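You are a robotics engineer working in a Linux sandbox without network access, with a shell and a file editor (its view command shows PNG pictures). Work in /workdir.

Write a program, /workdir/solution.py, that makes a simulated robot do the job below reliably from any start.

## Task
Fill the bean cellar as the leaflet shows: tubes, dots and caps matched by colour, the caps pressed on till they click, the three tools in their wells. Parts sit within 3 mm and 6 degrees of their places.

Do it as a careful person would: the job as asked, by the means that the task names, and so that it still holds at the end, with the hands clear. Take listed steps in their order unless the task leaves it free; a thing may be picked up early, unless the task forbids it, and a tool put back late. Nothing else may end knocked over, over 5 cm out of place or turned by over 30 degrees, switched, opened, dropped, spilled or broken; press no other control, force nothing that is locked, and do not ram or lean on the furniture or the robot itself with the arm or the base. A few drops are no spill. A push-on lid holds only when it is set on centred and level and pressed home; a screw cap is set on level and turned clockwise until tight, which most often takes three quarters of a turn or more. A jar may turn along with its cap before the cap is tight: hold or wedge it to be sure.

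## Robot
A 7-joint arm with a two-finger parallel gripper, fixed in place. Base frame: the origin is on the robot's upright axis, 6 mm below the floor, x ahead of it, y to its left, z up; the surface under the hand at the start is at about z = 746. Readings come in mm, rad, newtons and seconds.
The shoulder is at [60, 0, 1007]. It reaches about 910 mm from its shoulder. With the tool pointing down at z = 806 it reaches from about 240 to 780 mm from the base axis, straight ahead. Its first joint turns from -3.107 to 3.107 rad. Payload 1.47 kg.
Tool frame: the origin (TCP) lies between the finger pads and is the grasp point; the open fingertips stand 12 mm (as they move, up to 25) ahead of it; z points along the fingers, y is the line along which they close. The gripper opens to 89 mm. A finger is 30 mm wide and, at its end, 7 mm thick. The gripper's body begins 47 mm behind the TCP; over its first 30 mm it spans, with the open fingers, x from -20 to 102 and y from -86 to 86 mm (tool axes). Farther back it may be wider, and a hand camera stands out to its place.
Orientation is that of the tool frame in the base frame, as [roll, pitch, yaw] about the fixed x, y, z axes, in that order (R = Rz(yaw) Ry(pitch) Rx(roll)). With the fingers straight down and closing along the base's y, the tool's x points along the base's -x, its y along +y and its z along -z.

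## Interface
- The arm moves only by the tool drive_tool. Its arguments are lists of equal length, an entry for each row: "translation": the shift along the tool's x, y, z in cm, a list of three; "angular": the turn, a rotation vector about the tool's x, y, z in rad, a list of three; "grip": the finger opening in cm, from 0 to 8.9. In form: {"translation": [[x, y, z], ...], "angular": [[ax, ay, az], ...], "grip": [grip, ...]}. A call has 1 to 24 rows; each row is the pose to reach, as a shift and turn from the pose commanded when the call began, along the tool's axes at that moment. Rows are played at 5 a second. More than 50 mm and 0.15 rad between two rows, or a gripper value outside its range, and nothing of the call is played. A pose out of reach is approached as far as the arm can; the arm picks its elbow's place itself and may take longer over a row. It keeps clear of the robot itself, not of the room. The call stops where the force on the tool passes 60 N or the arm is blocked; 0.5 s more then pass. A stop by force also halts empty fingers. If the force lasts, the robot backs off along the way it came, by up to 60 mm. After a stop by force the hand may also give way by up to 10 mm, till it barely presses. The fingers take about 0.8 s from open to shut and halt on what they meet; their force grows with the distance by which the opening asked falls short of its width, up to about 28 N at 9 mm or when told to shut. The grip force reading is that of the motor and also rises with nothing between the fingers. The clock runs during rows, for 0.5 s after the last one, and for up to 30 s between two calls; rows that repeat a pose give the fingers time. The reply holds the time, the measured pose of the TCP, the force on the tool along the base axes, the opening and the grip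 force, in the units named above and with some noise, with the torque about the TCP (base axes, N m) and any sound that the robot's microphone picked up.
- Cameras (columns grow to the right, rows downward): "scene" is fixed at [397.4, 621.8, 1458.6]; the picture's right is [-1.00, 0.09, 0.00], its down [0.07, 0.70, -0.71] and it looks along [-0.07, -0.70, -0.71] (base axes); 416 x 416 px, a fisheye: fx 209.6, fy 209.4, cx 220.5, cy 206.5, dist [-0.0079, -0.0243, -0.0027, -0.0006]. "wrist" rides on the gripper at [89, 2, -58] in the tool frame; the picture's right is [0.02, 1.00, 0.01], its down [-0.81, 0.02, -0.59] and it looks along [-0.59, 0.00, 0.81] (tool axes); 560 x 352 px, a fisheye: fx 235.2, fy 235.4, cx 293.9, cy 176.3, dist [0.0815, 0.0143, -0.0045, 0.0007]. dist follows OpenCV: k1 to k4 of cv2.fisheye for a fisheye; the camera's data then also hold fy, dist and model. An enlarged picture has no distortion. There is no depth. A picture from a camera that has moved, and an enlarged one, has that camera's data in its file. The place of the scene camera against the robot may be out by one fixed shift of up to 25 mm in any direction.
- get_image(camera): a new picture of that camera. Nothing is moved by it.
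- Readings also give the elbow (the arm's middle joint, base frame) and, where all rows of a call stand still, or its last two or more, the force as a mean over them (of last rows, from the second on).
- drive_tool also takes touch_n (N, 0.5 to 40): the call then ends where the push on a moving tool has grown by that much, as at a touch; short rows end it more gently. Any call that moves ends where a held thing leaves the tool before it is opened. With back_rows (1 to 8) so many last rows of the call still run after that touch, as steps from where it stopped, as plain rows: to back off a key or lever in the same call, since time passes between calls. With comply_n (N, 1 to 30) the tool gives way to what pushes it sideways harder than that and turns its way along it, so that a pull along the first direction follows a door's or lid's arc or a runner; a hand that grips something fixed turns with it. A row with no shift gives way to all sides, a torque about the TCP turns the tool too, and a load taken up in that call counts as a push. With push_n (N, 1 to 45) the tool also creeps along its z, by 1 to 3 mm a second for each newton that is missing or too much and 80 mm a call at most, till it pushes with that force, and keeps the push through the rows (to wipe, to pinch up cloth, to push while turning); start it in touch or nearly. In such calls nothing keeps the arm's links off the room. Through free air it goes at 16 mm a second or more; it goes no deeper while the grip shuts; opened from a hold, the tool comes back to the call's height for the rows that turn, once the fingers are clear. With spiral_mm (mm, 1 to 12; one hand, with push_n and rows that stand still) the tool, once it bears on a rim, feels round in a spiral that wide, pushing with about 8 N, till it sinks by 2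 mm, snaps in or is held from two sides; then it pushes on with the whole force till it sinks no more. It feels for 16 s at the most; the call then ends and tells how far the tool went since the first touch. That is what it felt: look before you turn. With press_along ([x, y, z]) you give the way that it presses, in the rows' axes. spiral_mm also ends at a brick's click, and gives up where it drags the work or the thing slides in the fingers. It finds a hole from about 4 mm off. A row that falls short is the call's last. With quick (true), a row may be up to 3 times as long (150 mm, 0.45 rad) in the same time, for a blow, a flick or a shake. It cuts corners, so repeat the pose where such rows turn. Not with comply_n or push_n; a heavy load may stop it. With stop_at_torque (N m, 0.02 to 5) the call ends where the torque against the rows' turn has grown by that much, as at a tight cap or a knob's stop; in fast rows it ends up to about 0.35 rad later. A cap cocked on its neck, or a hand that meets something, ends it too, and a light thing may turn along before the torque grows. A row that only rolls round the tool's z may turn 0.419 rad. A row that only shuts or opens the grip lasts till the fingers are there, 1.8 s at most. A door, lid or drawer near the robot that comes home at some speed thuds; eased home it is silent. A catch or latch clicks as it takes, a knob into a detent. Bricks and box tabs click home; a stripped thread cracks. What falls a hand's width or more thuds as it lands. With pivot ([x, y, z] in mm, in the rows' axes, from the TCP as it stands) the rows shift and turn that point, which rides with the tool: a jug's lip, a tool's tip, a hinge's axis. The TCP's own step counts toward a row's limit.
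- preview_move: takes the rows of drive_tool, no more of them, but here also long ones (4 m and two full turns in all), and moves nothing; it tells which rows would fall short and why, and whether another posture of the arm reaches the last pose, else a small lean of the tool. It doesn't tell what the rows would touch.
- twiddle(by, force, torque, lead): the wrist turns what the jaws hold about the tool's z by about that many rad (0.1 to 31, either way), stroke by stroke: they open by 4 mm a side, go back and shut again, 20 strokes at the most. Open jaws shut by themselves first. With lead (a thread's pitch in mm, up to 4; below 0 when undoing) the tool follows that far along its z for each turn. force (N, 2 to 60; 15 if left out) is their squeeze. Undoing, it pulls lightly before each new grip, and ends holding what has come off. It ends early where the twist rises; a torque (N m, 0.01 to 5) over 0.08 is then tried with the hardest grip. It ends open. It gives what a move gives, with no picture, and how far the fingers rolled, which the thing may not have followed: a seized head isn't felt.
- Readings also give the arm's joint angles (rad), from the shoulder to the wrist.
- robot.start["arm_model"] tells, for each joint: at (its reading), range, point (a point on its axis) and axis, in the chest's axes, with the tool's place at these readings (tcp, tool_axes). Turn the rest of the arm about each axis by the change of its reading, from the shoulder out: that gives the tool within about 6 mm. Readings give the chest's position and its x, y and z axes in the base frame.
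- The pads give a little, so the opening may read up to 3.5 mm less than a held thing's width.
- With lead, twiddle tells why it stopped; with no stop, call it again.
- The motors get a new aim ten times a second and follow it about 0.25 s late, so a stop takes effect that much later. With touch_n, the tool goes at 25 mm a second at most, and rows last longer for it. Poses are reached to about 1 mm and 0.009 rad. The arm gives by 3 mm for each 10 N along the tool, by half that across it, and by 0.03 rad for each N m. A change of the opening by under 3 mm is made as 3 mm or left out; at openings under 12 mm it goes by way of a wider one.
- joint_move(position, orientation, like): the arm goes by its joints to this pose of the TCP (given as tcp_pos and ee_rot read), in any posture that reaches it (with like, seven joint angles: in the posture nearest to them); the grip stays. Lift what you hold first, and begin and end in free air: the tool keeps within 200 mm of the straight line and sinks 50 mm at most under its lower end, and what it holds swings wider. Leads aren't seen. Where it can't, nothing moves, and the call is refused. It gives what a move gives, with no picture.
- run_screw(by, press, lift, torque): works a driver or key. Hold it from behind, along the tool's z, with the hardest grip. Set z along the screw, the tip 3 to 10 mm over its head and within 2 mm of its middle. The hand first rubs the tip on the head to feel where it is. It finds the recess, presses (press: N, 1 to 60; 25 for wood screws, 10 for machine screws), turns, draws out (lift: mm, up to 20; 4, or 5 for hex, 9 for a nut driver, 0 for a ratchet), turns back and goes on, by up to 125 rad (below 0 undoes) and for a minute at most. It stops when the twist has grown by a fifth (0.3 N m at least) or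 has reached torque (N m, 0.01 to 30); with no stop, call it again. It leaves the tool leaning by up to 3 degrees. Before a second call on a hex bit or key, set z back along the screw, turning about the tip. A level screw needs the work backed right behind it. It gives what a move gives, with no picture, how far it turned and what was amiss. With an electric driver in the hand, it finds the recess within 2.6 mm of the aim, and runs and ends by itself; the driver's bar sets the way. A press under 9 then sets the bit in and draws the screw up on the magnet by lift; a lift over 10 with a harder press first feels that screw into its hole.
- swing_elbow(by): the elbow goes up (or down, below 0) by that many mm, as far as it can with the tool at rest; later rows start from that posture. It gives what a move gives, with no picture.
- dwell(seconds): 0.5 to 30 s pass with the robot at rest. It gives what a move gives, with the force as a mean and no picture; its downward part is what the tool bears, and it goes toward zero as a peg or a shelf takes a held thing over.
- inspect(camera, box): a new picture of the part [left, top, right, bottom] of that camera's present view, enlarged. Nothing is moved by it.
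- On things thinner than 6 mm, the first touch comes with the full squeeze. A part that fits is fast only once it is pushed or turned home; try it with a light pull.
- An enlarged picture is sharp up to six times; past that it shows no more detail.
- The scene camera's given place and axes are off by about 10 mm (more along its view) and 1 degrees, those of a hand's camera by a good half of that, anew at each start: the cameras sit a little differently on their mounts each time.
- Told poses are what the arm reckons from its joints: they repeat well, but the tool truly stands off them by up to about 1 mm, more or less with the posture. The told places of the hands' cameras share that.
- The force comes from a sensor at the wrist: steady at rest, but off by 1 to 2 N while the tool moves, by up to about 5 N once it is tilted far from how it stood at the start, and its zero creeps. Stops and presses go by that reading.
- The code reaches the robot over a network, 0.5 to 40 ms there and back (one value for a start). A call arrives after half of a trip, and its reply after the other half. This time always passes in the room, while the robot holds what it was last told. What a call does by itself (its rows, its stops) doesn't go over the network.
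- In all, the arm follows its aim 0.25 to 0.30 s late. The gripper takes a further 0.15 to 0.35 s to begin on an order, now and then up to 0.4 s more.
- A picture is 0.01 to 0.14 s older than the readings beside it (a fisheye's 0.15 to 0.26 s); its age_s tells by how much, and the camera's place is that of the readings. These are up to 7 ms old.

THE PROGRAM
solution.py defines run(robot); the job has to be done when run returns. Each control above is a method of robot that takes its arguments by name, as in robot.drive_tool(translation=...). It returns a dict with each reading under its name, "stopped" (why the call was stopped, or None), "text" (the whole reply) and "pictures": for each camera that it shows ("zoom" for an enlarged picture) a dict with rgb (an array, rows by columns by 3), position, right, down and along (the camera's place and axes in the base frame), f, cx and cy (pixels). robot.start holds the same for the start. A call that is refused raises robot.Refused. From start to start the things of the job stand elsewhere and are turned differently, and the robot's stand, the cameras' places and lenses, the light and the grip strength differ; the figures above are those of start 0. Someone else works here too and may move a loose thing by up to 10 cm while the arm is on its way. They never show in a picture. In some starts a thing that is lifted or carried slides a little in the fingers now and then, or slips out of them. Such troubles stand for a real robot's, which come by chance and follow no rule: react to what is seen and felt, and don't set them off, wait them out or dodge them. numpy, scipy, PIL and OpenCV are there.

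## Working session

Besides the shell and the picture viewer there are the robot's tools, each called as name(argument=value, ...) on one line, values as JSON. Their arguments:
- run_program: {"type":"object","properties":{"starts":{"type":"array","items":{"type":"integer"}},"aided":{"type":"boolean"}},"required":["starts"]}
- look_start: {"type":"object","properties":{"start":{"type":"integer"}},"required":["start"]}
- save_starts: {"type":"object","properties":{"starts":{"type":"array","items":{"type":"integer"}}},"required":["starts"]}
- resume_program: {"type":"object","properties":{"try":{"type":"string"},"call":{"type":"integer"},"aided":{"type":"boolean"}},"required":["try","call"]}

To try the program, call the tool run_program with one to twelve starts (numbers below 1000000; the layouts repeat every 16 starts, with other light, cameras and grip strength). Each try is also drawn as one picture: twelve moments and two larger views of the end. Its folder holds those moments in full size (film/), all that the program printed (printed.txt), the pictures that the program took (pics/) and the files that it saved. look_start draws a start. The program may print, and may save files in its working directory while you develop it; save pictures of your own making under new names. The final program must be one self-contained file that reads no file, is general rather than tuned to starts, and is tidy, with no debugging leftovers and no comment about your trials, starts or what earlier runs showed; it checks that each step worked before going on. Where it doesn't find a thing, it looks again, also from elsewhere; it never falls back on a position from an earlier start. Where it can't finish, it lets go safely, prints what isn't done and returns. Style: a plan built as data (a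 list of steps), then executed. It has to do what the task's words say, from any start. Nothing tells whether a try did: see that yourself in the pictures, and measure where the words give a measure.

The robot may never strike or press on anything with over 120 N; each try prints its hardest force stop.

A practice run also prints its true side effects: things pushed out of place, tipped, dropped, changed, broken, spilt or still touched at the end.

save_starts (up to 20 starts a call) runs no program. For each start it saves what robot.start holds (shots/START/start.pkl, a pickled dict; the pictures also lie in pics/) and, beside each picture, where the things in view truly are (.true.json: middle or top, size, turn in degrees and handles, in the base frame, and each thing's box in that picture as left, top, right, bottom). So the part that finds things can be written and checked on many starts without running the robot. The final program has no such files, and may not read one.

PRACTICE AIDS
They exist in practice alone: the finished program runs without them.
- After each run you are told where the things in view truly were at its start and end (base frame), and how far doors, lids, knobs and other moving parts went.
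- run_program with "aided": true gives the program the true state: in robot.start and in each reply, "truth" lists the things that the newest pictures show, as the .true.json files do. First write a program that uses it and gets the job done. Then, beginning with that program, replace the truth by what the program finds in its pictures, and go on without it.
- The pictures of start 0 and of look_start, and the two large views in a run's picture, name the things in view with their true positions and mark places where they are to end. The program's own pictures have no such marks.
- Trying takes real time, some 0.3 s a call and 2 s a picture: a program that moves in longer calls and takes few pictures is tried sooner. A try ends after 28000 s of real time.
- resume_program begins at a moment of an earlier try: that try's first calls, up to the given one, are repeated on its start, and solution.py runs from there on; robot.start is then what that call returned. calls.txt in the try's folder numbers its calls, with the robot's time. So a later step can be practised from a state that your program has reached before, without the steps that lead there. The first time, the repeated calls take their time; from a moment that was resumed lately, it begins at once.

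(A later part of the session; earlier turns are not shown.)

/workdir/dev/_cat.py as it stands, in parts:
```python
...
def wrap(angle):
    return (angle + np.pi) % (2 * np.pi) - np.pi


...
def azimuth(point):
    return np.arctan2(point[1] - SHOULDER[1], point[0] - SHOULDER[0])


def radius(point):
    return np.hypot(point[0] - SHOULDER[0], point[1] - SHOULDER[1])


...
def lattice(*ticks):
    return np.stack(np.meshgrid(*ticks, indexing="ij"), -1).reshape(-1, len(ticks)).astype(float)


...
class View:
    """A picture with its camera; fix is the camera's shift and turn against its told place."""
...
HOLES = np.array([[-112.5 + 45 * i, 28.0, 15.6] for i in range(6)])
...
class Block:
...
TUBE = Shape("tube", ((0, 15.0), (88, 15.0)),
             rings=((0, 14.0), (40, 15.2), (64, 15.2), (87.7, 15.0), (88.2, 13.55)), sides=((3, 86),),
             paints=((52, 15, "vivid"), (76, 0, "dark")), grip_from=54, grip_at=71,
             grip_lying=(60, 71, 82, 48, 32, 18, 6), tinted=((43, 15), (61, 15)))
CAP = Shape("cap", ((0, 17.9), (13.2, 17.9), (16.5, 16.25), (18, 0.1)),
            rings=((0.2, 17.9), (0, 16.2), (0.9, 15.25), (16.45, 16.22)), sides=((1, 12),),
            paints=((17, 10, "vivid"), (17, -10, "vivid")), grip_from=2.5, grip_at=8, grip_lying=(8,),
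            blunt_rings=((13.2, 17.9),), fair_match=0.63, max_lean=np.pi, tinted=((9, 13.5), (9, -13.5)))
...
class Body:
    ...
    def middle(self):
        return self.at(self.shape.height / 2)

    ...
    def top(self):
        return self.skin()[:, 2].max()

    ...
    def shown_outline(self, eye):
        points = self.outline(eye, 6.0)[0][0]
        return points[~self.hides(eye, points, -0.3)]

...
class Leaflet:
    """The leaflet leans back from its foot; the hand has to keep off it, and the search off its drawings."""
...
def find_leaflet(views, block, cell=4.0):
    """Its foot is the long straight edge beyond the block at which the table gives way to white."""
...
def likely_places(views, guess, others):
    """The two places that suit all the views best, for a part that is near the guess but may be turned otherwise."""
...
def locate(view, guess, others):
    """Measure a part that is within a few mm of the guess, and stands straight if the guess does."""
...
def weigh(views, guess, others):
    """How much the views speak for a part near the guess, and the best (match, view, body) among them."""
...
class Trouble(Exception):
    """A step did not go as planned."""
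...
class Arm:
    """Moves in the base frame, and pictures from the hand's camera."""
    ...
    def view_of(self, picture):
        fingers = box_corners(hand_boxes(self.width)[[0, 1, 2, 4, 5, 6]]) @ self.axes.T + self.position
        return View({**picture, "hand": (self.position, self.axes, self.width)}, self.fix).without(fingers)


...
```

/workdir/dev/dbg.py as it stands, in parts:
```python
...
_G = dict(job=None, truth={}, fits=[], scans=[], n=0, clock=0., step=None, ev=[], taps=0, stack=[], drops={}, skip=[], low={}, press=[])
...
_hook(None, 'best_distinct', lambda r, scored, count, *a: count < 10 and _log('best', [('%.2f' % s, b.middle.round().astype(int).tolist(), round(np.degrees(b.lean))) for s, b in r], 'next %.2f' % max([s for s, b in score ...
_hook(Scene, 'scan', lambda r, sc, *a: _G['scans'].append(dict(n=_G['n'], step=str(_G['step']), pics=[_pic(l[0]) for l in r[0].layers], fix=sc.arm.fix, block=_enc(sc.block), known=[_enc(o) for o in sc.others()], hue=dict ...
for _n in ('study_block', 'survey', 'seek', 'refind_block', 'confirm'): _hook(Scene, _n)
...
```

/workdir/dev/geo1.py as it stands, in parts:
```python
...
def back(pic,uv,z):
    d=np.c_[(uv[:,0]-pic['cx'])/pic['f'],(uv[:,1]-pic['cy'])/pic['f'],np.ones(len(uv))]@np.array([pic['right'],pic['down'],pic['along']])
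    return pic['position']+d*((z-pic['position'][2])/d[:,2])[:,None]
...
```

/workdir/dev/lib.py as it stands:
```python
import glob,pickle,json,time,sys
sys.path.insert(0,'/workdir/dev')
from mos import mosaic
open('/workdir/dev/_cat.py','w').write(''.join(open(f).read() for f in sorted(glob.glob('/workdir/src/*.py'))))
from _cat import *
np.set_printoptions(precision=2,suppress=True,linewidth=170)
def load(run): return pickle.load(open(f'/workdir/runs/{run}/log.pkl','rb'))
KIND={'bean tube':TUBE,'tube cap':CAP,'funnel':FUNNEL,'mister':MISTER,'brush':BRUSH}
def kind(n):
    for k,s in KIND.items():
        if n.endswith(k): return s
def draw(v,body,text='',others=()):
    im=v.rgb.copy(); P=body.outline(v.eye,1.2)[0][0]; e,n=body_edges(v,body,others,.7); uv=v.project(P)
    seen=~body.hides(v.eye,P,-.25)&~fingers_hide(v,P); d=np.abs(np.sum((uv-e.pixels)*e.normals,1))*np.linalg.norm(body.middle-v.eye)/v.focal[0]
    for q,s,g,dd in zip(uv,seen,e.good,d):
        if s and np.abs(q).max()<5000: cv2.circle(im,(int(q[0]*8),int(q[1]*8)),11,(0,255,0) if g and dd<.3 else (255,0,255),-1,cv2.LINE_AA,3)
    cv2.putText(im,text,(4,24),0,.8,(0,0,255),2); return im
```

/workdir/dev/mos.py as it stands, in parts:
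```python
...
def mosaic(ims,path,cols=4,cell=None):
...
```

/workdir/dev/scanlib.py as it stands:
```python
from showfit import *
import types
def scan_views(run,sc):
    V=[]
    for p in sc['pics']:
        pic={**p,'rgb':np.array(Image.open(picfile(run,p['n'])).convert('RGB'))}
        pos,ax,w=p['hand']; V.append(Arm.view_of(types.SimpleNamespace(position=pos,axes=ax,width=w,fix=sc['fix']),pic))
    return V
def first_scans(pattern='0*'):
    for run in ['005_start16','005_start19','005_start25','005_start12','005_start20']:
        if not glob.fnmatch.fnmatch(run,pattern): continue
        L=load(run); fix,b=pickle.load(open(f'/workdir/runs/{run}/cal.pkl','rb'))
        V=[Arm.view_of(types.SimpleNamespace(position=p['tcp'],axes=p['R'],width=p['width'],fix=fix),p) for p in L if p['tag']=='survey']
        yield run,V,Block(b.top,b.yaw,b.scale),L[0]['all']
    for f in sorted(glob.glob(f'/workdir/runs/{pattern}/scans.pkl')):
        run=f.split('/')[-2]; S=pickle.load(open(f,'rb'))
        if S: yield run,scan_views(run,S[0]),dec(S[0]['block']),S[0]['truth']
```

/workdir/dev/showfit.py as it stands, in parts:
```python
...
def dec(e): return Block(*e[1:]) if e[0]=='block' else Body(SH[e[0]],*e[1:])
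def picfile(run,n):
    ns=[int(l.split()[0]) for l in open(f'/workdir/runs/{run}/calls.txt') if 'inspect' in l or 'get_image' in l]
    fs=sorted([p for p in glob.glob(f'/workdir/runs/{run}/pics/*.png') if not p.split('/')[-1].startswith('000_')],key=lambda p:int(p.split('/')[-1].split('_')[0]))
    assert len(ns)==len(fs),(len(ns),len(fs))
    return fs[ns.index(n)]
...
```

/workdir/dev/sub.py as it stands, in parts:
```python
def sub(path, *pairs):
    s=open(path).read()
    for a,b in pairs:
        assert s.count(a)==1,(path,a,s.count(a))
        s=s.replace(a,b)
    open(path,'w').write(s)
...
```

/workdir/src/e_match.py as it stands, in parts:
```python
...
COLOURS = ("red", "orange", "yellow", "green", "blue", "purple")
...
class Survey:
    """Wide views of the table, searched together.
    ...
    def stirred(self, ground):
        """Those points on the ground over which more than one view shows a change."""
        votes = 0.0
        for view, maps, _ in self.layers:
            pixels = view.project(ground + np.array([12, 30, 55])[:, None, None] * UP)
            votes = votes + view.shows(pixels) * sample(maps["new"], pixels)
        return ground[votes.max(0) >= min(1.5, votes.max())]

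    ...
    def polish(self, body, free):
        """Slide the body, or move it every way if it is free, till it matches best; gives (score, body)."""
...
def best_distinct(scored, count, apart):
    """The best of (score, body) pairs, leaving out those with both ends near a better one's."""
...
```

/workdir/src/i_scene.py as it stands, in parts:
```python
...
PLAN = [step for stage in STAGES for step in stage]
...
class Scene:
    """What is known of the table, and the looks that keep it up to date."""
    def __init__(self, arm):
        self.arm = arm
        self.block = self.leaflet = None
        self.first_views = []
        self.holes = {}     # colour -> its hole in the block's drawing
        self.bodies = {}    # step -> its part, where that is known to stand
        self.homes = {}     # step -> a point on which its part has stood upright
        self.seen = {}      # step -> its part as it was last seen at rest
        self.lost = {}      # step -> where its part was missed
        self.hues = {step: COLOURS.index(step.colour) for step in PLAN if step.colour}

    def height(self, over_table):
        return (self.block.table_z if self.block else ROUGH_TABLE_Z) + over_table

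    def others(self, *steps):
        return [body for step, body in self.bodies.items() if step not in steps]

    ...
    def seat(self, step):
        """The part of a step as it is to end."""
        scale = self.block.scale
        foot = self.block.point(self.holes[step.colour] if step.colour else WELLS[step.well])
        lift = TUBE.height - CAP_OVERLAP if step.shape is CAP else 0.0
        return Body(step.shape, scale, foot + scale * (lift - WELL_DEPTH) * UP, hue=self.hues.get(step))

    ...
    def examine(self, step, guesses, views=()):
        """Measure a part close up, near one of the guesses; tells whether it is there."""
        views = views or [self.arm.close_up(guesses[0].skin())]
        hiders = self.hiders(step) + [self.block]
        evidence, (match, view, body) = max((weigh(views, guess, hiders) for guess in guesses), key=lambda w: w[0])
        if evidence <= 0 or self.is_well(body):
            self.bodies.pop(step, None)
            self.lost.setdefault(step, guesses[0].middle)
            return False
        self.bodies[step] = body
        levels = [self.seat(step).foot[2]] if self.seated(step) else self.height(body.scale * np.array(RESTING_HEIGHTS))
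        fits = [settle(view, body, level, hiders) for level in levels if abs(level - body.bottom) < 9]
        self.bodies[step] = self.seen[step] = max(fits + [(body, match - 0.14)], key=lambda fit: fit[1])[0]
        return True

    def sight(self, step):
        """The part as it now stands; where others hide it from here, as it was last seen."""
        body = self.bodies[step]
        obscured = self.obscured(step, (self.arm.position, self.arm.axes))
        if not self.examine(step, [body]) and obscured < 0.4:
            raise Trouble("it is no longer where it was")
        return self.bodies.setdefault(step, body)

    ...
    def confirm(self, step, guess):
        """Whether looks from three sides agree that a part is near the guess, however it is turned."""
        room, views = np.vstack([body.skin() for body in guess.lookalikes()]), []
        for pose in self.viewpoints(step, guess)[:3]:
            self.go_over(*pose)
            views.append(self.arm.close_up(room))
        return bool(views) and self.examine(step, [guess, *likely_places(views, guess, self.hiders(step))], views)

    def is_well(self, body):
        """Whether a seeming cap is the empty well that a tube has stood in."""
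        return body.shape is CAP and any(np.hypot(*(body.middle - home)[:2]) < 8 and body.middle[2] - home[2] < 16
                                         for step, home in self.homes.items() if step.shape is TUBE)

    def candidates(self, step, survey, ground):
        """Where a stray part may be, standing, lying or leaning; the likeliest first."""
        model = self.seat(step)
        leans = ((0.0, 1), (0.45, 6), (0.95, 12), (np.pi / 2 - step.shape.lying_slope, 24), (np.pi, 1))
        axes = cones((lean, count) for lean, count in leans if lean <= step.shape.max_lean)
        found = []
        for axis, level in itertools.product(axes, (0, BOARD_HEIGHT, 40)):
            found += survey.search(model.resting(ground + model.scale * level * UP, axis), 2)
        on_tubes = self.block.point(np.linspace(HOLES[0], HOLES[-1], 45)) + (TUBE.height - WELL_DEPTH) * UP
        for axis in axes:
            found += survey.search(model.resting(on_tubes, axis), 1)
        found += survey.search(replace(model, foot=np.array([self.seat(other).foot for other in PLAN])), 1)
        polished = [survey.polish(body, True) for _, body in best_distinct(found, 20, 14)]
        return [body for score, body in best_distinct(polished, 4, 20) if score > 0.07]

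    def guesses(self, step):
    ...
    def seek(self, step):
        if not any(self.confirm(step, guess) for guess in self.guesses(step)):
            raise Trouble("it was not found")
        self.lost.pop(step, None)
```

```bash
cd /workdir && sed -i 's/hue=dict(sc.hues)/hue={str(k): v for k, v in sc.hues.items()}/' dev/dbg.py && cat runs/039_start176/pics/612_zoom.json | head -c 600; echo; cat runs/039_start176/pics/589_wrist.json | head -c 600; cat > dev/rep176.py <<'EOF'
import sys; sys.path.insert(0,'/workdir/dev')
from scanlib import *
run='039_start176'
fits=pickle.load(open('runs/040_start176/fits.pkl','rb'))
f=[f for f in fits if f['step']=='brush'][0]; fix=f['fix']; others=[dec(o) for o in f['others']]; block=others[-1]
def pic(n):
    fn=picfile(run,n); p=json.load(open(fn[:-3]+'json')); p['rgb']=np.array(Image.open(fn).convert('RGB')); return p
def zoom(n): return View({**pic(n),'hand':(np.zeros(3),np.eye(3),80)},fix)
p0=json.load(open(f'runs/{run}/pics/000_wrist.json'))
def wide(n):
    p=pic(n); cam=np.array([[.02,1,.01],[-.81,.02,-.59],[-.59,0,.81]]).T
    ax=np.array([p['right'],p['down'],p['along']]).T@cam.T; pos=p['position']-ax@(89,2,-58)
    return Arm.view_of(types.SimpleNamespace(position=pos,axes=ax,width=89,fix=fix),p)
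G=[int(l.split()[0]) for l in open(f'runs/{run}/calls.txt') if 'get_image' in l]
if __name__=='__main__':
    print(G)
    sc=Scene(types.SimpleNamespace(held=None)); sc.block=block; sc.holes=dict(zip(COLOURS,HOLES))
    first=[wide(n) for n in G[:10]]; now=[wide(n) for n in G if 536<=n<=554]
    sv=Survey(now,others[:-1],first)
    ground = lattice(np.arange(-900, 1000, 5), np.arange(-900, 900, 5), [sc.height(0)])
    ground=ground[(np.abs(radius(ground.T) - 560) < 320) & (np.abs(wrap(azimuth(ground.T) - azimuth(block.top))) < 1.3)]
    ground=sv.stirred(ground); print(len(ground), np.linalg.norm(ground[:,:2]-(635,216),axis=1).min())
    C=sc.candidates(PLAN[-1],sv,ground)
    for c in C: print(c.middle,c.lean,c.bottom-sc.height(0),sv.polish(c,True)[0])
    V=[zoom(n) for n in (558,563,569)]
    ims=[]
    for g in [C[0],*likely_places(V,C[0],others)]:
        ev,(m,v,b)=weigh(V,g,others); print('ev',ev,m,b.middle,b.lean,b.bottom-sc.height(0))
        for v in V:
            bb,mm=locate(v,g,others); ims.append(draw(v,bb,'%.2f %d'%(mm,len(bb.shown_outline(v.eye))),others))
    mosaic(ims+[v.rgb for v in now[:3]]+[v.rgb for v in now[-3:]],'/tmp/m.png',3,420)
EOF
python3 dev/rep176.py
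```

```text
{"position": [670.1, 86.4, 1025.4], "right": [0.101, -0.9948, -0.014], "down": [-0.9093, -0.0866, -0.407], "along": [0.4036, 0.0539, -0.9133], "f": 1966.4, "cx": 289.5, "cy": 216.5, "age_s": 0.199}
{"position": [470.9, -112.9, 1164.2], "right": [-0.2937, -0.9559, 0.0037], "down": [-0.9558, 0.2937, 0.0112], "along": [-0.0118, -0.0002, -0.9999], "f": 230.7, "cx": 283.6, "cy": 178.2, "fy": 230.9, "dist": [0.0719, 0.0003, -0.004, 0.0014], "model": "fisheye", "age_s": 0.197}[18, 20, 22, 24, 26, 28, 30, 32, 34, 36, 245, 248, 250, 536, 538, 540, 542, 544, 546, 548, 550, 552, 554]
5904 1.0
[782.94  99.67 738.15] 0.8061501618837503 -42.99644525103531 0.27733244629861287
[751.8   99.51 798.71] 0.47224342430297467 11.038600257468943 0.17653204646476225
[759.54  81.46 786.08] 0.2661126270665492 -3.447536370646162 0.1726065730917595
[240.91 397.8  790.01] 0.041887902047842956 0.5772205368380128 0.1544154750470915
ev -8.141270798551062 0.42 [782.94  99.67 738.15] 0.8061501618837503 -42.99644525103531
ev 8.87151952361331 0.7720555064983715 [770.5   90.02 739.71] 0.39205531133921856 -48.929716882043294
ev 5.1935964308813904 0.7696350106322849 [776.31  93.23 723.84] 0.4452277940177474 -64.18100011624881
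```

View /tmp/m.png

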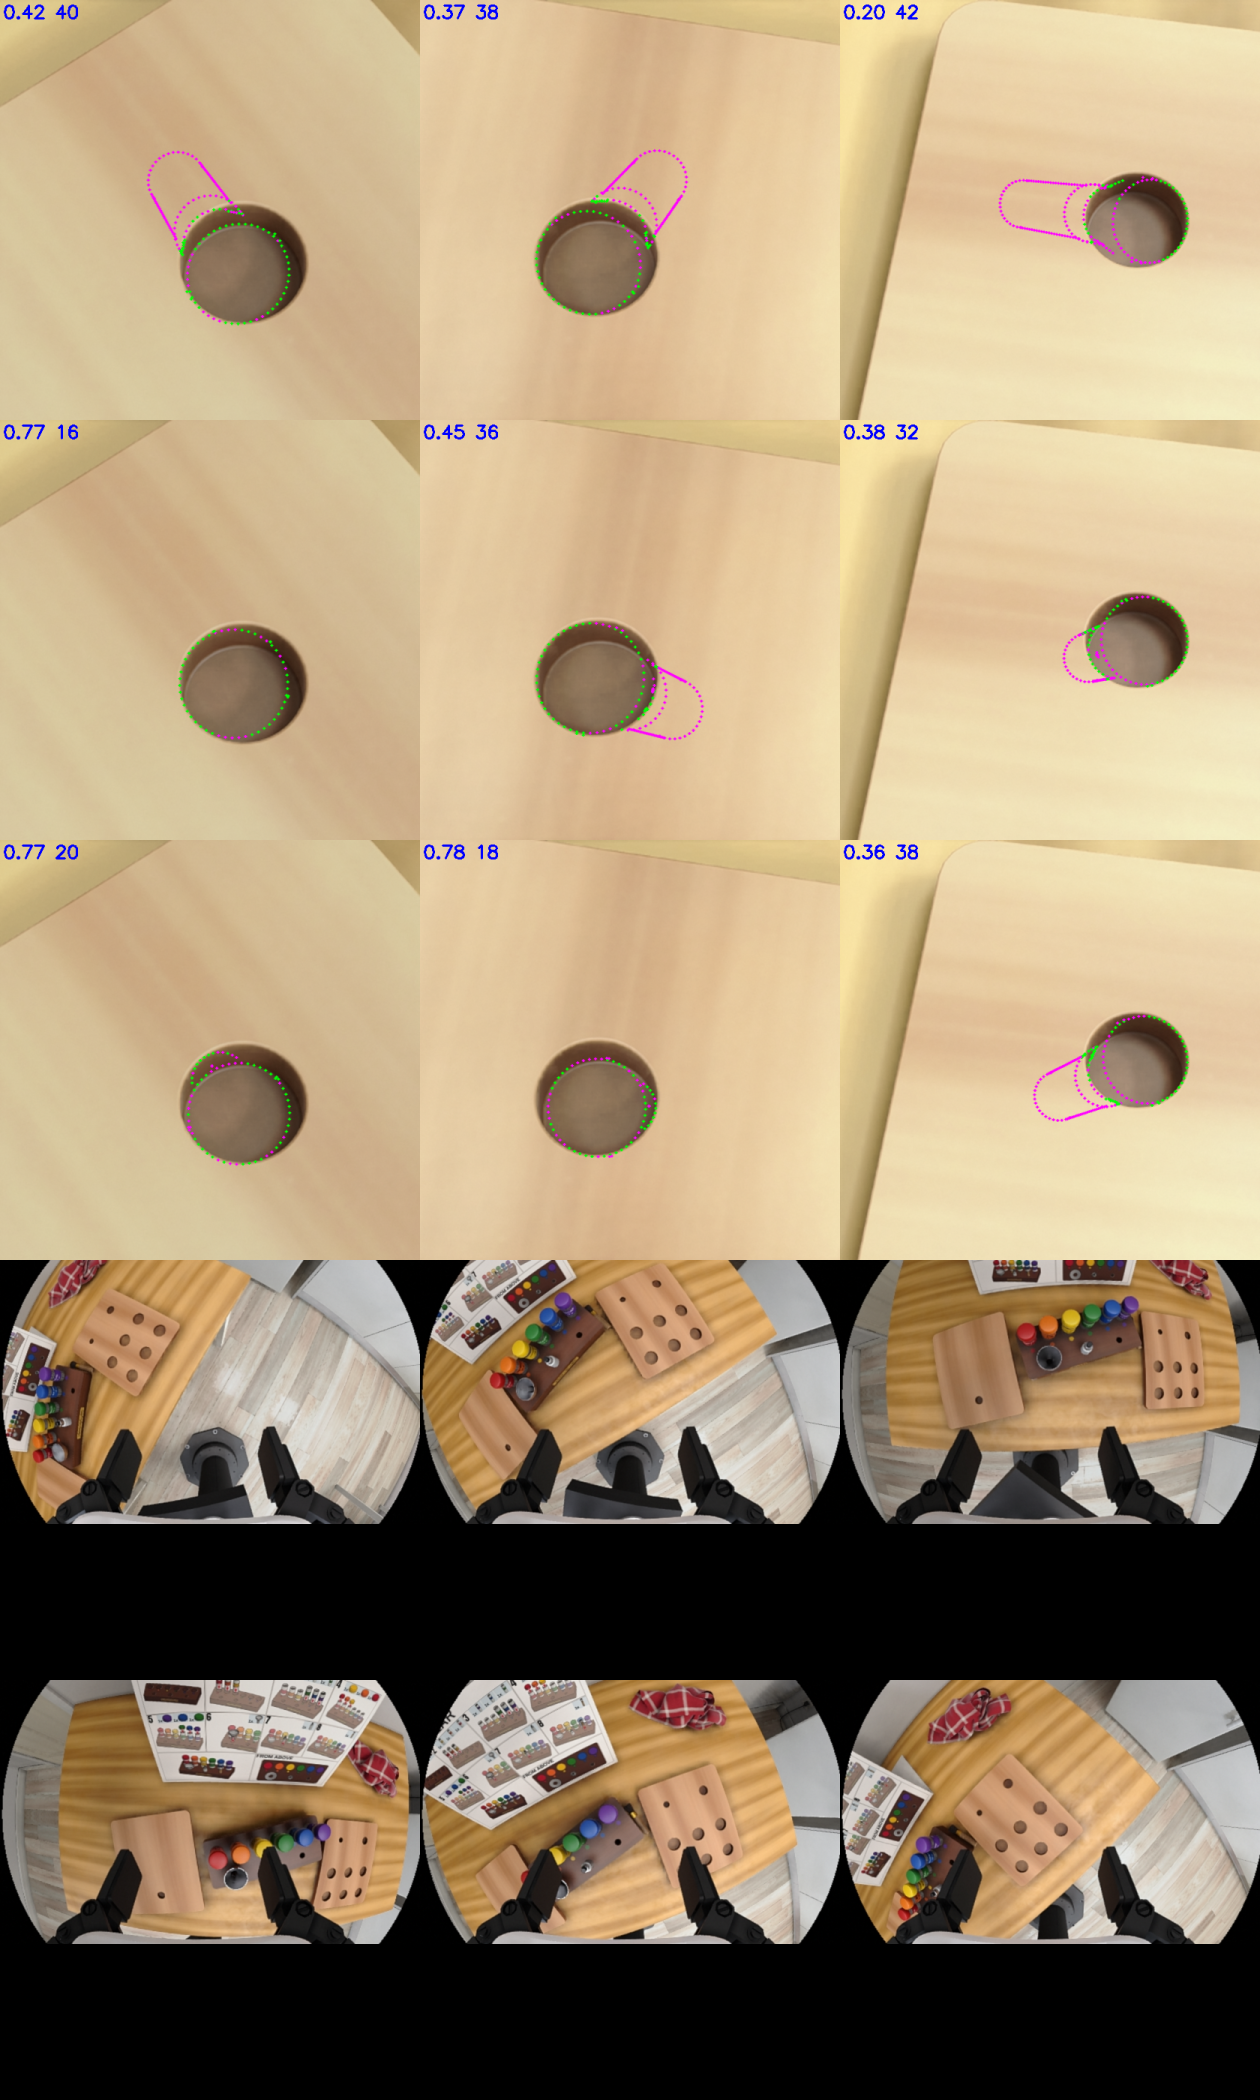

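```bash
cd /workdir && python3 - <<'EOF'
import sys
sys.path.insert(0,'dev')
from sub import sub, subdef
sub('src/i_scene.py',
('''        self.hues = {step:''','''        self.misses = collections.defaultdict(list)  # step -> points at which its part failed a last look
        self.hues = {step:'''),
('''        evidence, (match, view, body) = max((weigh(views, guess, hiders) for guess in guesses), key=lambda w: w[0])
        if evidence <= 0 or self.is_well(body):
            self.bodies.pop(step, None)
            self.lost.setdefault(step, guesses[0].middle)
            return False
''','''        weighed = [weigh(views, guess, hiders) for guess in guesses]
        credible = [(evidence, fit) for evidence, fit in weighed if evidence > 0 and self.possible(fit[2])]
        if not credible:
            self.bodies.pop(step, None)
            self.lost.setdefault(step, guesses[0].middle)
            return False
        _, (match, view, body) = max(credible, key=lambda entry: entry[0])
'''),
('''obscured < 0.4:
''','''obscured < 0.4:
            self.misses[step].append(body.middle)
'''),
('''    def is_well(self, body):
        """Whether a seeming cap is the empty well that a tube has stood in."""
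        return body.shape is CAP and any(np.hypot(*(body.middle - home)[:2]) < 8 and body.middle[2] - home[2] < 16
                                         for step, home in self.homes.items() if step.shape is TUBE)
''','''    def possible(self, body):
        """An empty well can pass for a cap, or for the end of a long part that is sunk in the table."""
        in_well = any(np.hypot(*(body.middle - home)[:2]) < 8 and body.middle[2] - home[2] < 16
                      for step, home in self.homes.items() if step.shape is TUBE)
        return body.bottom > self.height(-12) and not (in_well and body.shape is CAP)
'''),
('''        return [body for score, body in best_distinct(polished, 4, 20) if score > 0.07]
''','''        likely = [(score, body) for score, body in polished if score > 0.07 and self.possible(body)]
        return [body for _, body in best_distinct(likely, 4, 20)]
'''),
('''        if not any(self.confirm(step, guess) for guess in self.guesses(step)):
            raise Trouble("it was not found")
        self.lost.pop(step, None)
''','''        """Find a part anew; a place that has twice failed the last look is left till all others have failed too."""
        guesses = (guess for guess in self.guesses(step)
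                   if sum(np.linalg.norm(guess.middle - miss) < 20 for miss in self.misses[step]) < 2)
        if not any(self.confirm(step, guess) for guess in guesses):
            self.misses[step].clear()
            raise Trouble("it was not found")
        self.lost.pop(step, None)
'''))
EOF
python3 dev/rep176.py; grep -l "candidates" dev/t*.py; cat > /tmp/b.py <<'EOF'
import sys; sys.path.insert(0,'/workdir/dev')
from showfit import *
A=[];Gs=[]
for fn in glob.glob('/workdir/runs/*/fits.pkl'):
    try: fits=pickle.load(open(fn,'rb'))
    except Exception: continue
    for f in fits:
        bl=[o for o in f['others'] if o[0]=='block']
        if not bl: continue
        b=dec(f['fit'])
        T=[t for k,t in f['truth'].items() if kind(k) is b.shape and np.linalg.norm(np.array(t['centre'])[:2]-b.middle[:2])<8]
        if T and f['share']>b.shape.fair_match: A.append((round(b.bottom-dec(bl[0]).table_z,1),fn.split('/')[-2],f['n'],f['where'])); Gs.append((round(dec(f['guess']).bottom-dec(bl[0]).table_z,1),fn.split('/')[-2],f['n'],f['where'],b.shape.name))
print(len(A)); print(*sorted(A)[:8],sep='\n');print(*sorted(Gs)[:12],sep='\n')
EOF
python3 /tmp/b.py
```

```text
[18, 20, 22, 24, 26, 28, 30, 32, 34, 36, 245, 248, 250, 536, 538, 540, 542, 544, 546, 548, 550, 552, 554]
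5904 1.0
[751.8   99.51 798.71] 0.47224342430297467 11.038600257468943 0.17653204646476225
[759.54  81.46 786.08] 0.2661126270665492 -3.447536370646162 0.1726065730917595
[240.91 397.8  790.01] 0.041887902047842956 0.5772205368380128 0.1544154750470915
[244.62 432.03 780.01] 2.145210088398689 1.7619604860681193 0.14915357864788123
ev -15.299999999999999 0.42 [751.8   99.51 798.71] 0.47224342430297467 11.038600257468943
ev -15.935902856807619 0.42 [750.89 100.07 785.95] 0.2947958725560787 -3.4373281886249742
ev -14.7 0.42 [748.39  98.86 800.67] 0.399626040431595 12.147847935494951
dev/t17.py
dev/t18.py
dev/t7.py
9290
(np.float64(-19.8), '026_start136', 888, 'confirm')
(np.float64(-17.8), '026_start150', 154, 'confirm')
(np.float64(-17.3), '015_start41', 446, 'confirm')
(np.float64(-16.7), '026_start136', 888, 'confirm')
(np.float64(-16.1), '015_start41', 452, 'confirm')
(np.float64(-15.5), '024_start124', 566, 'confirm')
(np.float64(-15.4), '024_start123', 1096, 'confirm')
(np.float64(-15.2), '024_start123', 1113, 'confirm')
(np.float64(-22.7), '026_start150', 154, 'confirm', 'tube')
(np.float64(-20.5), '026_start136', 1315, 'confirm', 'brush')
(np.float64(-19.8), '026_start136', 888, 'confirm', 'cap')
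(np.float64(-19.0), '025_start128', 1111, 'confirm', 'brush')
(np.float64(-17.8), '026_start150', 154, 'confirm', 'tube')
(np.float64(-17.3), '015_start41', 452, 'confirm', 'cap')
(np.float64(-17.2), '015_start41', 452, 'confirm', 'cap')
(np.float64(-15.0), '024_start124', 566, 'confirm', 'cap')
(np.float64(-14.2), '026_start132', 260, 'confirm', 'tube')
(np.float64(-13.9), '024_start124', 566, 'confirm', 'cap')
(np.float64(-13.8), '025_start128', 1072, 'reach_for', 'brush')
(np.float64(-13.4), '025_start134', 161, 'reach_for', 'tube')
```

```bash
cd /workdir && sed -i 's/self.height(-12)/self.height(-25)/' src/i_scene.py && python3 - <<'EOF'
import sys; sys.path.insert(0,'/workdir/dev')
from rep176 import *
lf=[l for l in open('runs/040_start176/trace.txt') if 'leaflet' in l][0]; print(lf)
first=[wide(n) for n in G[:10]]; L=find_leaflet(first,block)
open('dev/exp10.py','w').write(f'''
def _study(sc):
    sc.arm.fix=np.array({fix.tolist()}); sc.block=Block(np.array({block.top.tolist()}),{float(block.yaw)},{float(block.scale)})
    sc.holes=dict(zip(COLOURS,HOLES)); sc.leaflet=Leaflet(np.array({L.foot.tolist()}),np.array({L.back.tolist()}))
    for s in PLAN[:-1]: sc.bodies[s]=sc.seat(s)
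    j=_G['job']; j.done=list(PLAN[:-1]); j.pressed=list(PLAN[6:12]); j.attempts[PLAN[-1]]=1
    sc.homes[PLAN[-1]]=np.array({dec(f['fit']).foot.tolist()}); sc.lost[PLAN[-1]]=np.array([693.,164,800])
Scene.study_block=_study; Scene.survey=lambda sc: None
''')
EOF
dev/mk.sh dev/exp10.py
```

```text
[35 58s] leaflet Leaflet(foot=array([600.2, 454.2, 746.8]), back=array([0.7, 0.7, 0. ]))

2053 solution.py
```

resume_program(try="039_start176", call=554, aided=true)

```text
start 176: the program ran to its end; ended at 1400 s after 201 calls; force stops 0; side effects: none; picture: runs/041_start176/film.png
truly, at the start (base frame, mm): bean cellar block middle [515.0, 309.0, 767.0], turned -31.0 degrees; red bean tube middle [603.0, 14.0, 796.0], turned 86.0 degrees; orange bean tube middle [170.0, 546.0, 791.0], turned -89.0 degrees; yellow bean tube middle [647.0, -34.0, 796.0], turned 27.0 degrees; green bean tube middle [612.0, 111.0, 796.0], turned 158.0 degrees; blue bean tube middle [559.0, 63.0, 796.0], turned 28.0 degrees; purple bean tube middle [656.0, 62.0, 796.0], turned 142.0 degrees; bean funnel middle [243.0, 399.0, 782.0], turned -109.0 degrees; bean mister middle [761.0, 89.0, 789.0], turned 71.0 degrees; grinder brush middle [693.0, 164.0, 794.0], turned -163.0 degrees; red tube cap middle [356.0, 528.0, 772.0], turned -49.0 degrees; orange tube cap middle [250.0, 501.0, 772.0], turned 112.0 degrees; yellow tube cap middle [299.0, 583.0, 772.0], turned -157.0 degrees; green tube cap middle [369.0, 441.0, 772.0], turned 124.0 degrees; blue tube cap middle [401.0, 500.0, 772.0], turned -26.0 degrees; purple tube cap middle [325.0, 484.0, 772.0], turned 91.0 degrees
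truly, at the end (base frame, mm): bean cellar block middle [515.0, 309.0, 767.0], turned -31.0 degrees; red bean tube middle [432.0, 391.0, 803.0], turned 128.0 degrees; orange bean tube middle [470.0, 368.0, 803.0], turned 177.0 degrees; yellow bean tube middle [510.0, 344.0, 803.0], turned 16.0 degrees; green bean tube middle [549.0, 322.0, 803.0], turned 138.0 degrees; blue bean tube middle [588.0, 298.0, 803.0], turned 2.0 degrees; purple bean tube middle [627.0, 275.0, 803.0], turned 118.0 degrees; bean funnel middle [425.0, 327.0, 789.0], turned -100.0 degrees; bean mister middle [499.0, 283.0, 796.0], turned 94.0 degrees; grinder brush middle [635.0, 216.0, 755.0], turned -37.0 degrees; red tube cap middle [432.0, 391.0, 844.0], turned 77.0 degrees; orange tube cap middle [470.0, 368.0, 844.0], turned 12.0 degrees; yellow tube cap middle [510.0, 344.0, 844.0], turned 134.0 degrees; green tube cap middle [549.0, 322.0, 844.0], turned -12.0 degrees; blue tube cap middle [588.0, 298.0, 844.0], turned -128.0 degrees; purple tube cap middle [627.0, 275.0, 844.0], turned 11.0 degrees
brush: there is no good way to take it
brush: something was in the way
brush: something was in the way
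brush: something was in the way
brush: something was in the way
brush: something was in the way
brush: something was in the way
brush: it is no longer where it was
brush: something was in the way
Not done: brush
swings 8 missed taps 0 snaps [] real 403 cpu 96 90:jm
```

```bash
cd /workdir && grep -n "grasp\|TOUCH\|TROUBLE\|best" runs/041_start176/trace.txt | cut -c1-210; grep "measure reach_for" runs/041_start176/trace.txt | cut -c1-150 | head -12; python3 - <<'EOF'
import sys; sys.path.insert(0,'/workdir/dev')
from showfit import *
fs=sorted(glob.glob('runs/041_start176/pics/*zoom.png'))
mosaic([np.array(Image.open(f).convert('RGB')) for f in fs[:10]],'/tmp/m.png',5,320)
EOF
```

```text
11:[11 952s] best [('0.39', [634, 219, 750], 91), ('0.31', [639, 216, 792], 122), ('0.30', [632, 201, 802], 27), ('0.28', [620, 179, 792], 12)] next 0.26
24:[24 980s] best [('1.17', [634, 216, 753], 91), ('1.05', [636, 216, 753], 79), ('0.92', [631, 216, 756], 102), ('0.91', [639, 214, 750], 84), ('0.91', [631, 221, 750], 86), ('0.85', [639, 214, 756], 96), ('0.
25:[24 980s] best [('1.34', [636, 215, 754], 86), ('1.31', [635, 215, 756], 91)] next 0.00
39:[27 991s] TROUBLE choose_grasp there is no good way to take it
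53:[39 1013s] best [('1.31', [635, 216, 753], 88), ('1.12', [637, 218, 747], 76), ('0.98', [632, 216, 759], 99), ('0.92', [630, 221, 750], 82), ('0.92', [637, 213, 747], 93), ('0.86', [632, 218, 759], 94), ('0.
54:[39 1013s] best [('1.36', [635, 216, 755], 87), ('1.04', [634, 214, 742], 88)] next 0.00
68:[42 1026s] grasp [180. -54.  59.] az 18 open 22 room -2.9
73:[47 1038s]    d 21 t5 [613.8 172.9 813.8] F [-1  0  0] w 21.8 J [ 0.5 -0.3  1.8  0.8 -2.4] stopped in row 19: TOUCH T[635 216 755]/88
74:[47 1038s] TROUBLE reach_for something was in the way
89:[60 1061s] best [('1.06', [639, 215, 755], 88), ('1.02', [639, 215, 749], 77), ('1.02', [631, 218, 758], 93), ('1.01', [634, 218, 752], 82), ('0.92', [634, 215, 746], 99), ('0.86', [634, 218, 758], 87), ('0.
90:[60 1061s] best [('1.36', [635, 216, 753], 86), ('1.33', [635, 216, 755], 89)] next 0.00
104:[63 1074s] grasp [152. -42.  76.] az 18 open 22 room -3.8
108:[67 1086s]    d 21 t5 [604.4 183.3 819. ] F [-1  0  0] w 21.8 J [ 0.4 -0.6  2.2  0.5 -2.8] stopped in row 19: TOUCH T[635 216 755]/88
109:[67 1086s] TROUBLE reach_for something was in the way
124:[80 1110s] best [('1.15', [634, 216, 751], 86), ('1.11', [637, 219, 748], 75), ('0.97', [632, 219, 757], 92), ('0.96', [637, 214, 757], 98), ('0.91', [639, 214, 751], 92), ('0.87', [632, 221, 748], 81), ('0
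125:[80 1110s] best [('1.33', [636, 216, 753], 84), ('1.20', [636, 220, 743], 71)] next 0.00
139:[83 1124s] grasp [180. -54.  60.] az 18 open 28 room -3.3
143:[87 1136s]    d 21 t5 [611.3 175.2 813.5] F [0 0 0] w 27.5 J [-0.9 -2.   1.   0.  -2.2] stopped in row 20: TOUCH T[635 216 755]/88
144:[87 1136s] TROUBLE reach_for something was in the way
161:[102 1161s] best [('1.32', [635, 215, 754], 86), ('1.02', [638, 218, 748], 74), ('1.00', [635, 215, 760], 97), ('0.92', [630, 223, 748], 80), ('0.91', [630, 220, 757], 92), ('0.86', [640, 213, 757], 91), ('
162:[102 1161s] best [('1.35', [635, 216, 754], 88), ('1.20', [636, 221, 742], 70)] next 0.00
176:[105 1175s] grasp [152. -42.  76.] az 18 open 22 room -3.7
180:[109 1187s]    d 21 t5 [605.6 182.7 819. ] F [0 0 0] w 21.8 J [ 0.4 -0.2  2.2  0.4 -2.9] stopped in row 20: TOUCH T[635 216 755]/88
181:[109 1187s] TROUBLE reach_for something was in the way
196:[122 1211s] best [('1.29', [635, 216, 756], 87), ('1.11', [638, 218, 747], 76), ('0.98', [633, 216, 759], 99), ('0.92', [630, 221, 753], 82), ('0.89', [638, 213, 747], 93), ('0.86', [630, 221, 756], 93), ('
197:[122 1211s] best [('1.36', [636, 216, 754], 85), ('1.19', [636, 220, 743], 71)] next 0.00
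211:[125 1224s] grasp [ 180.    0. -123.] az 18 open 22 room -3.8
216:[130 1239s]    d 19 t5 [614.9 185.1 812. ] F [0 0 1] w 21.8 J [ 0.6  0.5 -0.4  0.9  2.7] stopped in row 19: TOUCH T[635 216 755]/88
218:[132 1242s]    d 9 t5 [615.4 184.9 812. ] F [0 0 1] w 21.8 J [ 0.6  0.5 -0.4  0.9  2.7] stopped in row 2: TOUCH T[635 216 755]/88
219:[132 1242s] TROUBLE reach_for something was in the way
236:[147 1269s] best [('1.18', [637, 215, 754], 90), ('1.14', [637, 217, 751], 78), ('1.00', [634, 215, 760], 101), ('0.94', [629, 220, 760], 96), ('0.93', [632, 220, 754], 84), ('0.89', [639, 212, 757], 95), (
237:[147 1269s] best [('1.37', [636, 215, 754], 86), ('1.32', [635, 216, 755], 88)] next 0.00
252:[151 1283s] grasp [ 180.   14. -123.] az 18 open 22 room -3.9
258:[157 1300s]    d 19 t5 [618.8 189.9 814.9] F [0 0 1] w 21.8 J [ 0.6  0.7 -0.3  0.6  2.6] stopped in row 19: TOUCH T[635 216 755]/88
260:[159 1302s]    d 10 t5 [619.2 189.5 814.9] F [0 0 1] w 21.8 J [ 0.6  0.7 -0.3  0.6  2.6] stopped in row 2: TOUCH T[635 216 755]/88
261:[159 1302s] TROUBLE reach_for something was in the way
277:[173 1328s] best [('1.18', [637, 215, 753], 89), ('1.10', [637, 218, 747], 78), ('1.03', [634, 215, 759], 101), ('0.91', [639, 213, 753], 95), ('0.89', [629, 220, 759], 95), ('0.88', [632, 220, 753], 84), (
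278:[173 1328s] best [('1.36', [635, 215, 754], 87), ('1.15', [638, 214, 754], 93)] next 0.00
293:[177 1343s] grasp [-156.  -32.   44.] az 18 open 34 room -3.9
297:[180 1349s] TROUBLE reach_for it is no longer where it was
312:[193 1372s] best [('1.28', [635, 216, 755], 88), ('1.03', [635, 218, 749], 77), ('0.96', [632, 216, 758], 100), ('0.93', [637, 213, 746], 93), ('0.92', [640, 213, 755], 82), ('0.87', [630, 223, 749], 83), (
313:[193 1372s] best [('1.35', [635, 216, 754], 86), ('1.02', [637, 213, 760], 113)] next 0.00
327:[196 1386s] grasp [152. -42.  77.] az 18 open 28 room -3.8
331:[200 1398s]    d 20 t5 [605.6 183.1 819.8] F [-1  0  0] w 27.5 J [ 0.4 -0.1  2.2  0.4 -2.9] stopped in row 19: TOUCH T[635 216 755]/88
332:[200 1398s] TROUBLE reach_for something was in the way
[46 1032s] measure reach_for brush 0.65 d [-0.5  1.8  0.2] ax [-3.7  1.9] mid [636.5 215.1 754. ] /88 T[635 216 755]/88
[66 1081s] measure reach_for brush 0.79 d [0.2 1.9 0.5] ax [-2.3 -0.9] mid [635.1 216.3 752.4] /86 T[635 216 755]/88
[86 1130s] measure reach_for brush 0.66 d [2.9 3.3 1.7] ax [ 0.2 -2.8] mid [635.9 217.1 749.5] /86 T[635 216 755]/88
[108 1182s] measure reach_for brush 0.68 d [0.8 1.  0.6] ax [-1.8 -0.1] mid [635.7 215.7 753.6] /87 T[635 216 755]/88
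[129 1234s] measure reach_for brush 0.70 d [ 0.4 -1.  -0.1] ax [1.4 3.5] mid [635.  216.8 754.2] /89 T[635 216 755]/88
[131 1239s] measure reach_for brush 0.76 d [1.3 1.  0.8] ax [0.2 1.2] mid [635.5 216.2 755. ] /90 T[635 216 755]/88
[156 1294s] measure reach_for brush 0.70 d [ 0.2 -1.6 -0.3] ax [1.6 3.8] mid [635.  216.4 755.4] /89 T[635 216 755]/88
[158 1300s] measure reach_for brush 0.76 d [0.6 1.  0.8] ax [-0.5  0.3] mid [635.3 216.5 755.1] /89 T[635 216 755]/88
[180 1349s] measure reach_for brush 0.23 d [ 2.4  7.9 -0.8] ax [-0.9  1.4] mid [633.1 216.1 747.9] /89 T[635 216 755]/88
[199 1393s] measure reach_for brush 0.76 d [0.8 1.2 0.4] ax [-0.8 -0.3] mid [635.4 215.9 753.5] /87 T[635 216 755]/88
```

View /tmp/m.png

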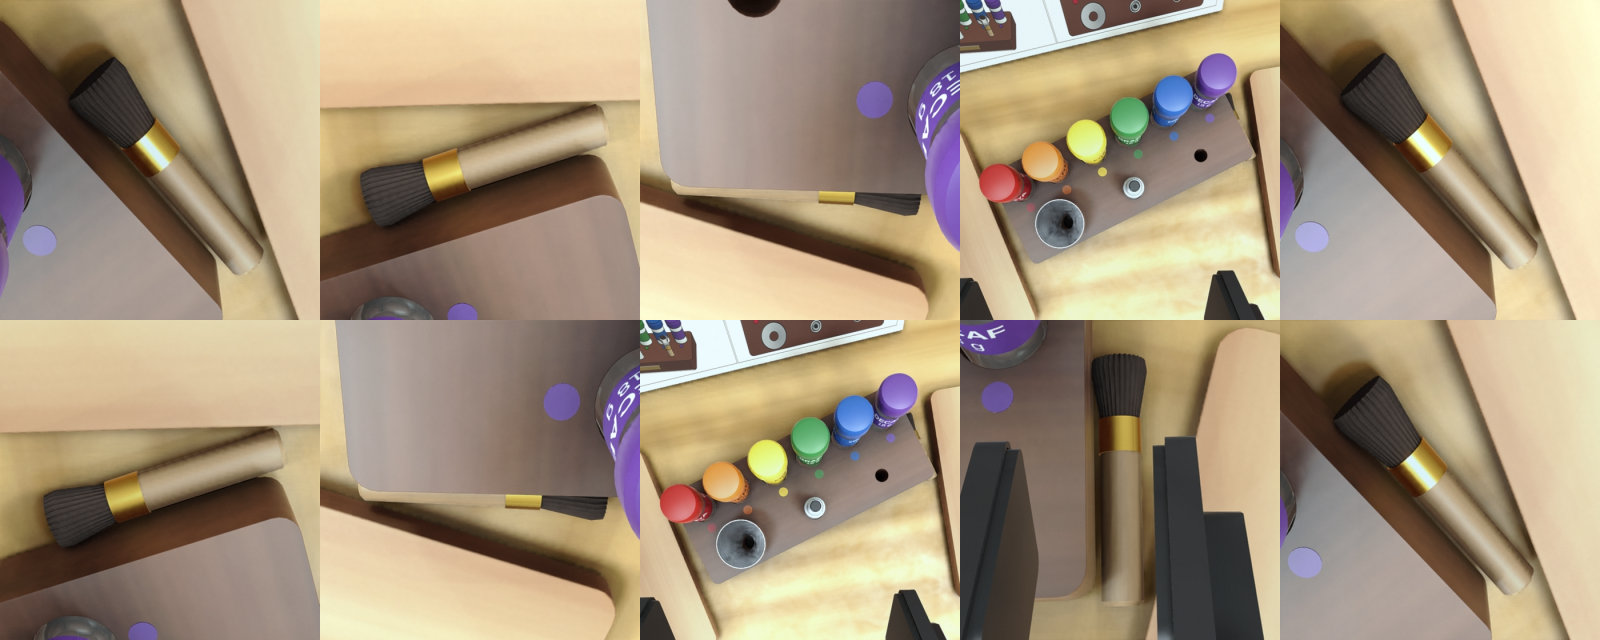

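```bash
cd /workdir && for d in runs/02[3-7]_* runs/03[0-4]_*; do n=$(grep -c "slipped" $d/printed.txt); if grep -q "Not done" $d/printed.txt; then echo "$d drops=$n $(grep -v '^swings\|missed taps' $d/printed.txt | sort | uniq -c | sort -rn | head -3 | tr -s ' ' | tr '\n' ';' | cut -c1-170)"; else echo "$d drops=$n ok"; fi; done; cat dev/drops.py
```

```text
runs/023_start112 drops=0 ok
runs/023_start113 drops=0 ok
runs/023_start114 drops=0 ok
runs/023_start115 drops=0 ok
runs/023_start116 drops=0 ok
runs/023_start127 drops=0 ok
runs/024_start117 drops=0 ok
runs/024_start118 drops=0 ok
runs/024_start119 drops=0 ok
runs/024_start120 drops=0 ok
runs/024_start121 drops=0 ok
runs/024_start122 drops=0 ok
runs/024_start123 drops=0 ok
runs/024_start124 drops=0 ok
runs/025_start125 drops=0 ok
runs/025_start126 drops=0 ok
runs/025_start128 drops=0 ok
runs/025_start129 drops=0 ok
runs/025_start130 drops=0 ok
runs/025_start131 drops=0 ok
runs/025_start134 drops=0 ok
runs/025_start143 drops=0 ok
runs/026_start132 drops=0 ok
runs/026_start133 drops=0 ok
runs/026_start135 drops=0 ok
runs/026_start136 drops=0 ok
runs/026_start137 drops=0 ok
runs/026_start138 drops=0 ok
runs/026_start145 drops=0 ok
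runs/026_start150 drops=0 ok
runs/027_start150 drops=0 ok
runs/030_start161 drops=0  6 yellow tube: it did not go in; 1 flip yellow cap 180; 1 flip red cap 163;
runs/030_start162 drops=1  5 red cap: held like this, there is no room for the hand at its place; 1 red cap: it is no longer where it was; 1 prep the fingers did not close on it;
runs/030_start167 drops=0 ok
runs/030_start169 drops=0  6 yellow tube: it did not go in; 1 flip yellow cap 180; 1 flip red cap 180;
runs/031_start167 drops=0 ok
runs/032_start150 drops=0 ok
runs/033_start167 drops=0 ok
runs/034_start150 drops=0 ok


# ======== random injected drops
class _Rand(dict):
    def get(s, k, d=0):
        if k not in s: s[k] = int(_G['rng'].random() < _P['cap' if 'cap' in k else 'tube' if 'tube' in k else 'tool'])
        return s[k]
_P = dict(cap=.35, tube=.35, tool=.6)
_G['drops'] = _Rand()
def _drop(s, kw):
    n = len(kw['grip']); k = int(s.rng.integers(0, n - 2)); g = kw['grip'][0]
    T = (kw['translation'] + kw['translation'][-1:] * 4)[:k + 4]; A = (kw['angular'] + kw['angular'][-1:] * 4)[:k + 4]
    s.r.drive_tool(translation=T, angular=A, grip=[g] * k + [min(8.9, g + 2.5)] * 4); _G['n'] += 1
    _ev('DROP ' + str(_G['step']))
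    return {**s.r.drive_tool(translation=[[0, 0, 0]] * 2, angular=[[0, 0, 0]] * 2, grip=[g] * 2), 'stopped': 'left'}
_Spy.drop = _drop
_init = _Spy.__init__
def _i(s, r): _init(s, r); s.rng = _G['rng'] = np.random.default_rng()
_Spy.__init__ = _i
_gone = set()
_seek0 = Scene.seek
def _seek(sc, step):
    try: return _seek0(sc, step)
    except Trouble as e:
        if 'not found' in str(e): _gone.add(step); print('GONE', step, _G['last'].get(_name(step), {}).get('centre'))
        raise
Scene.seek = _seek
def _remaining(j):
    for s in _rem(j):
        if s not in _gone and (j.attempts[s] >= 9 or _G.get('last', {}).get(_name(s), {}).get('centre', [0, 0, 800])[2] < 700) and not j.arm.held:
            _gone.add(s); t = _G['last'].get(_name(s), {}); print('GIVEUP', _G['n'], s, t.get('centre'), t.get('tilt'))
    return [s for s in _rem(j) if s not in _gone and not (s.shape is CAP and s.tube in _gone)]
Job.remaining = _remaining
_att = Job.attempt
def _attempt(j, label, action, *a):
    import io, contextlib
    b = io.StringIO()
    with contextlib.redirect_stdout(b): r = _att(j, label, action, *a)
    for l in b.getvalue().splitlines():
        if 'slipped' not in l: print(_G['n'], l[:60])
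    return r
Job.attempt = _attempt
```

```bash
cd /workdir && for d in runs/02[4-7]_*; do echo "$d slips=$(grep -c 'TROUBLE.*slipped' $d/trace.txt) $(grep 'GONE\|GIVEUP' $d/printed.txt | tr '\n' ';') | $(grep -c 'in the way' $d/printed.txt) way, $(grep -c 'no good way' $d/printed.txt) nogood, $(grep -c 'no room' $d/printed.txt) noroom"; done
```

```text
runs/024_start117 slips=11  | 0 way, 1 nogood, 2 noroom
runs/024_start118 slips=6 GIVEUP 268 red tube [821.0, 121.0, 767.0] 90;GIVEUP 531 purple tube [821.0, 59.0, 767.0] 90; | 0 way, 7 nogood, 5 noroom
runs/024_start119 slips=5  | 0 way, 2 nogood, 1 noroom
runs/024_start120 slips=4 GIVEUP 621 mister [769.0, 369.0, 506.0] 65; | 0 way, 0 nogood, 1 noroom
runs/024_start121 slips=7 GIVEUP 504 orange tube [584.0, 259.0, 750.0] 90;GIVEUP 1029 brush [252.0, -43.0, 3.0] 88; | 5 way, 4 nogood, 4 noroom
runs/024_start122 slips=6  | 0 way, 1 nogood, 1 noroom
runs/024_start123 slips=7 365 GONE orange tube [519.0, 928.0, 749.0];GIVEUP 1164 brush [433.0, 347.0, 742.0] 88; | 0 way, 7 nogood, 2 noroom
runs/024_start124 slips=5 GIVEUP 777 orange cap [522.0, 436.0, 848.0] 157; | 1 way, 1 nogood, 2 noroom
runs/025_start125 slips=5  | 0 way, 0 nogood, 0 noroom
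runs/025_start126 slips=4  | 7 way, 0 nogood, 2 noroom
runs/025_start128 slips=9 GIVEUP 631 orange cap [248.0, 502.0, 772.0] 0; | 8 way, 0 nogood, 1 noroom
runs/025_start129 slips=5 GIVEUP 255 orange tube [174.0, 691.0, 756.0] 90; | 0 way, 8 nogood, 1 noroom
runs/025_start130 slips=6 GIVEUP 613 orange cap [369.0, 235.0, 781.0] 0; | 9 way, 0 nogood, 1 noroom
runs/025_start131 slips=4  | 4 way, 0 nogood, 1 noroom
runs/025_start134 slips=6 GIVEUP 139 yellow tube [-13378.0, -19.0, -60002.0] 88;380 GONE red cap [372.0, 232.0, 840.0];1117 GONE red tube [369.0, 233.0, 793.0]; | 0 way, 0 nogood, 1 noroom
runs/025_start143 slips=11 GIVEUP 296 blue tube [210.0, 94.0, 473.0] 128;GIVEUP 977 brush [152.0, 114.0, 67.0] 106; | 0 way, 0 nogood, 1 noroom
runs/026_start132 slips=7 GIVEUP 325 orange tube [234.0, 861.0, 760.0] 90;GIVEUP 560 blue tube [737.0, 515.0, 760.0] 90; | 1 way, 16 nogood, 1 noroom
runs/026_start133 slips=6  | 0 way, 0 nogood, 2 noroom
runs/026_start135 slips=5 GIVEUP 411 green tube [494.0, 429.0, 756.0] 90;GIVEUP 707 red cap [371.0, 462.0, 751.0] 180; | 7 way, 8 nogood, 0 noroom
runs/026_start136 slips=7 GIVEUP 309 orange tube [526.0, -206.0, 758.0] 90;GIVEUP 663 blue tube [606.0, -213.0, 757.0] 90;GIVEUP 907 green cap [-88.0, -178.0, 55.0] 165;GIVEUP 1209 funnel [462.0, -543.0, 786.0] 180; | 12 way, 0 nogood, 11 noroom
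runs/026_start137 slips=8 GIVEUP 816 mister [219.0, 92.0, 6.0] 90; | 5 way, 0 nogood, 0 noroom
runs/026_start138 slips=8 GIVEUP 981 blue cap [515.0, 258.0, 779.0] 180;GIVEUP 1296 mister [460.0, 347.0, 742.0] 90; | 10 way, 0 nogood, 7 noroom
runs/026_start145 slips=8 GIVEUP 717 red tube [138.0, 670.0, 756.0] 90; | 5 way, 3 nogood, 2 noroom
runs/026_start150 slips=5 GIVEUP 592 purple tube [810.0, 161.0, 788.0] 19;GIVEUP 1360 red cap [425.0, 197.0, 786.0] 180;GIVEUP 1382 orange cap [476.0, 197.0, 786.0] 180; | 14 way, 0 nogood, 6 noroom
runs/027_start150 slips=  | 0 way, 0 nogood, 0 noroomgrep: runs/027_start150/trace.txt: No such file or directory
```

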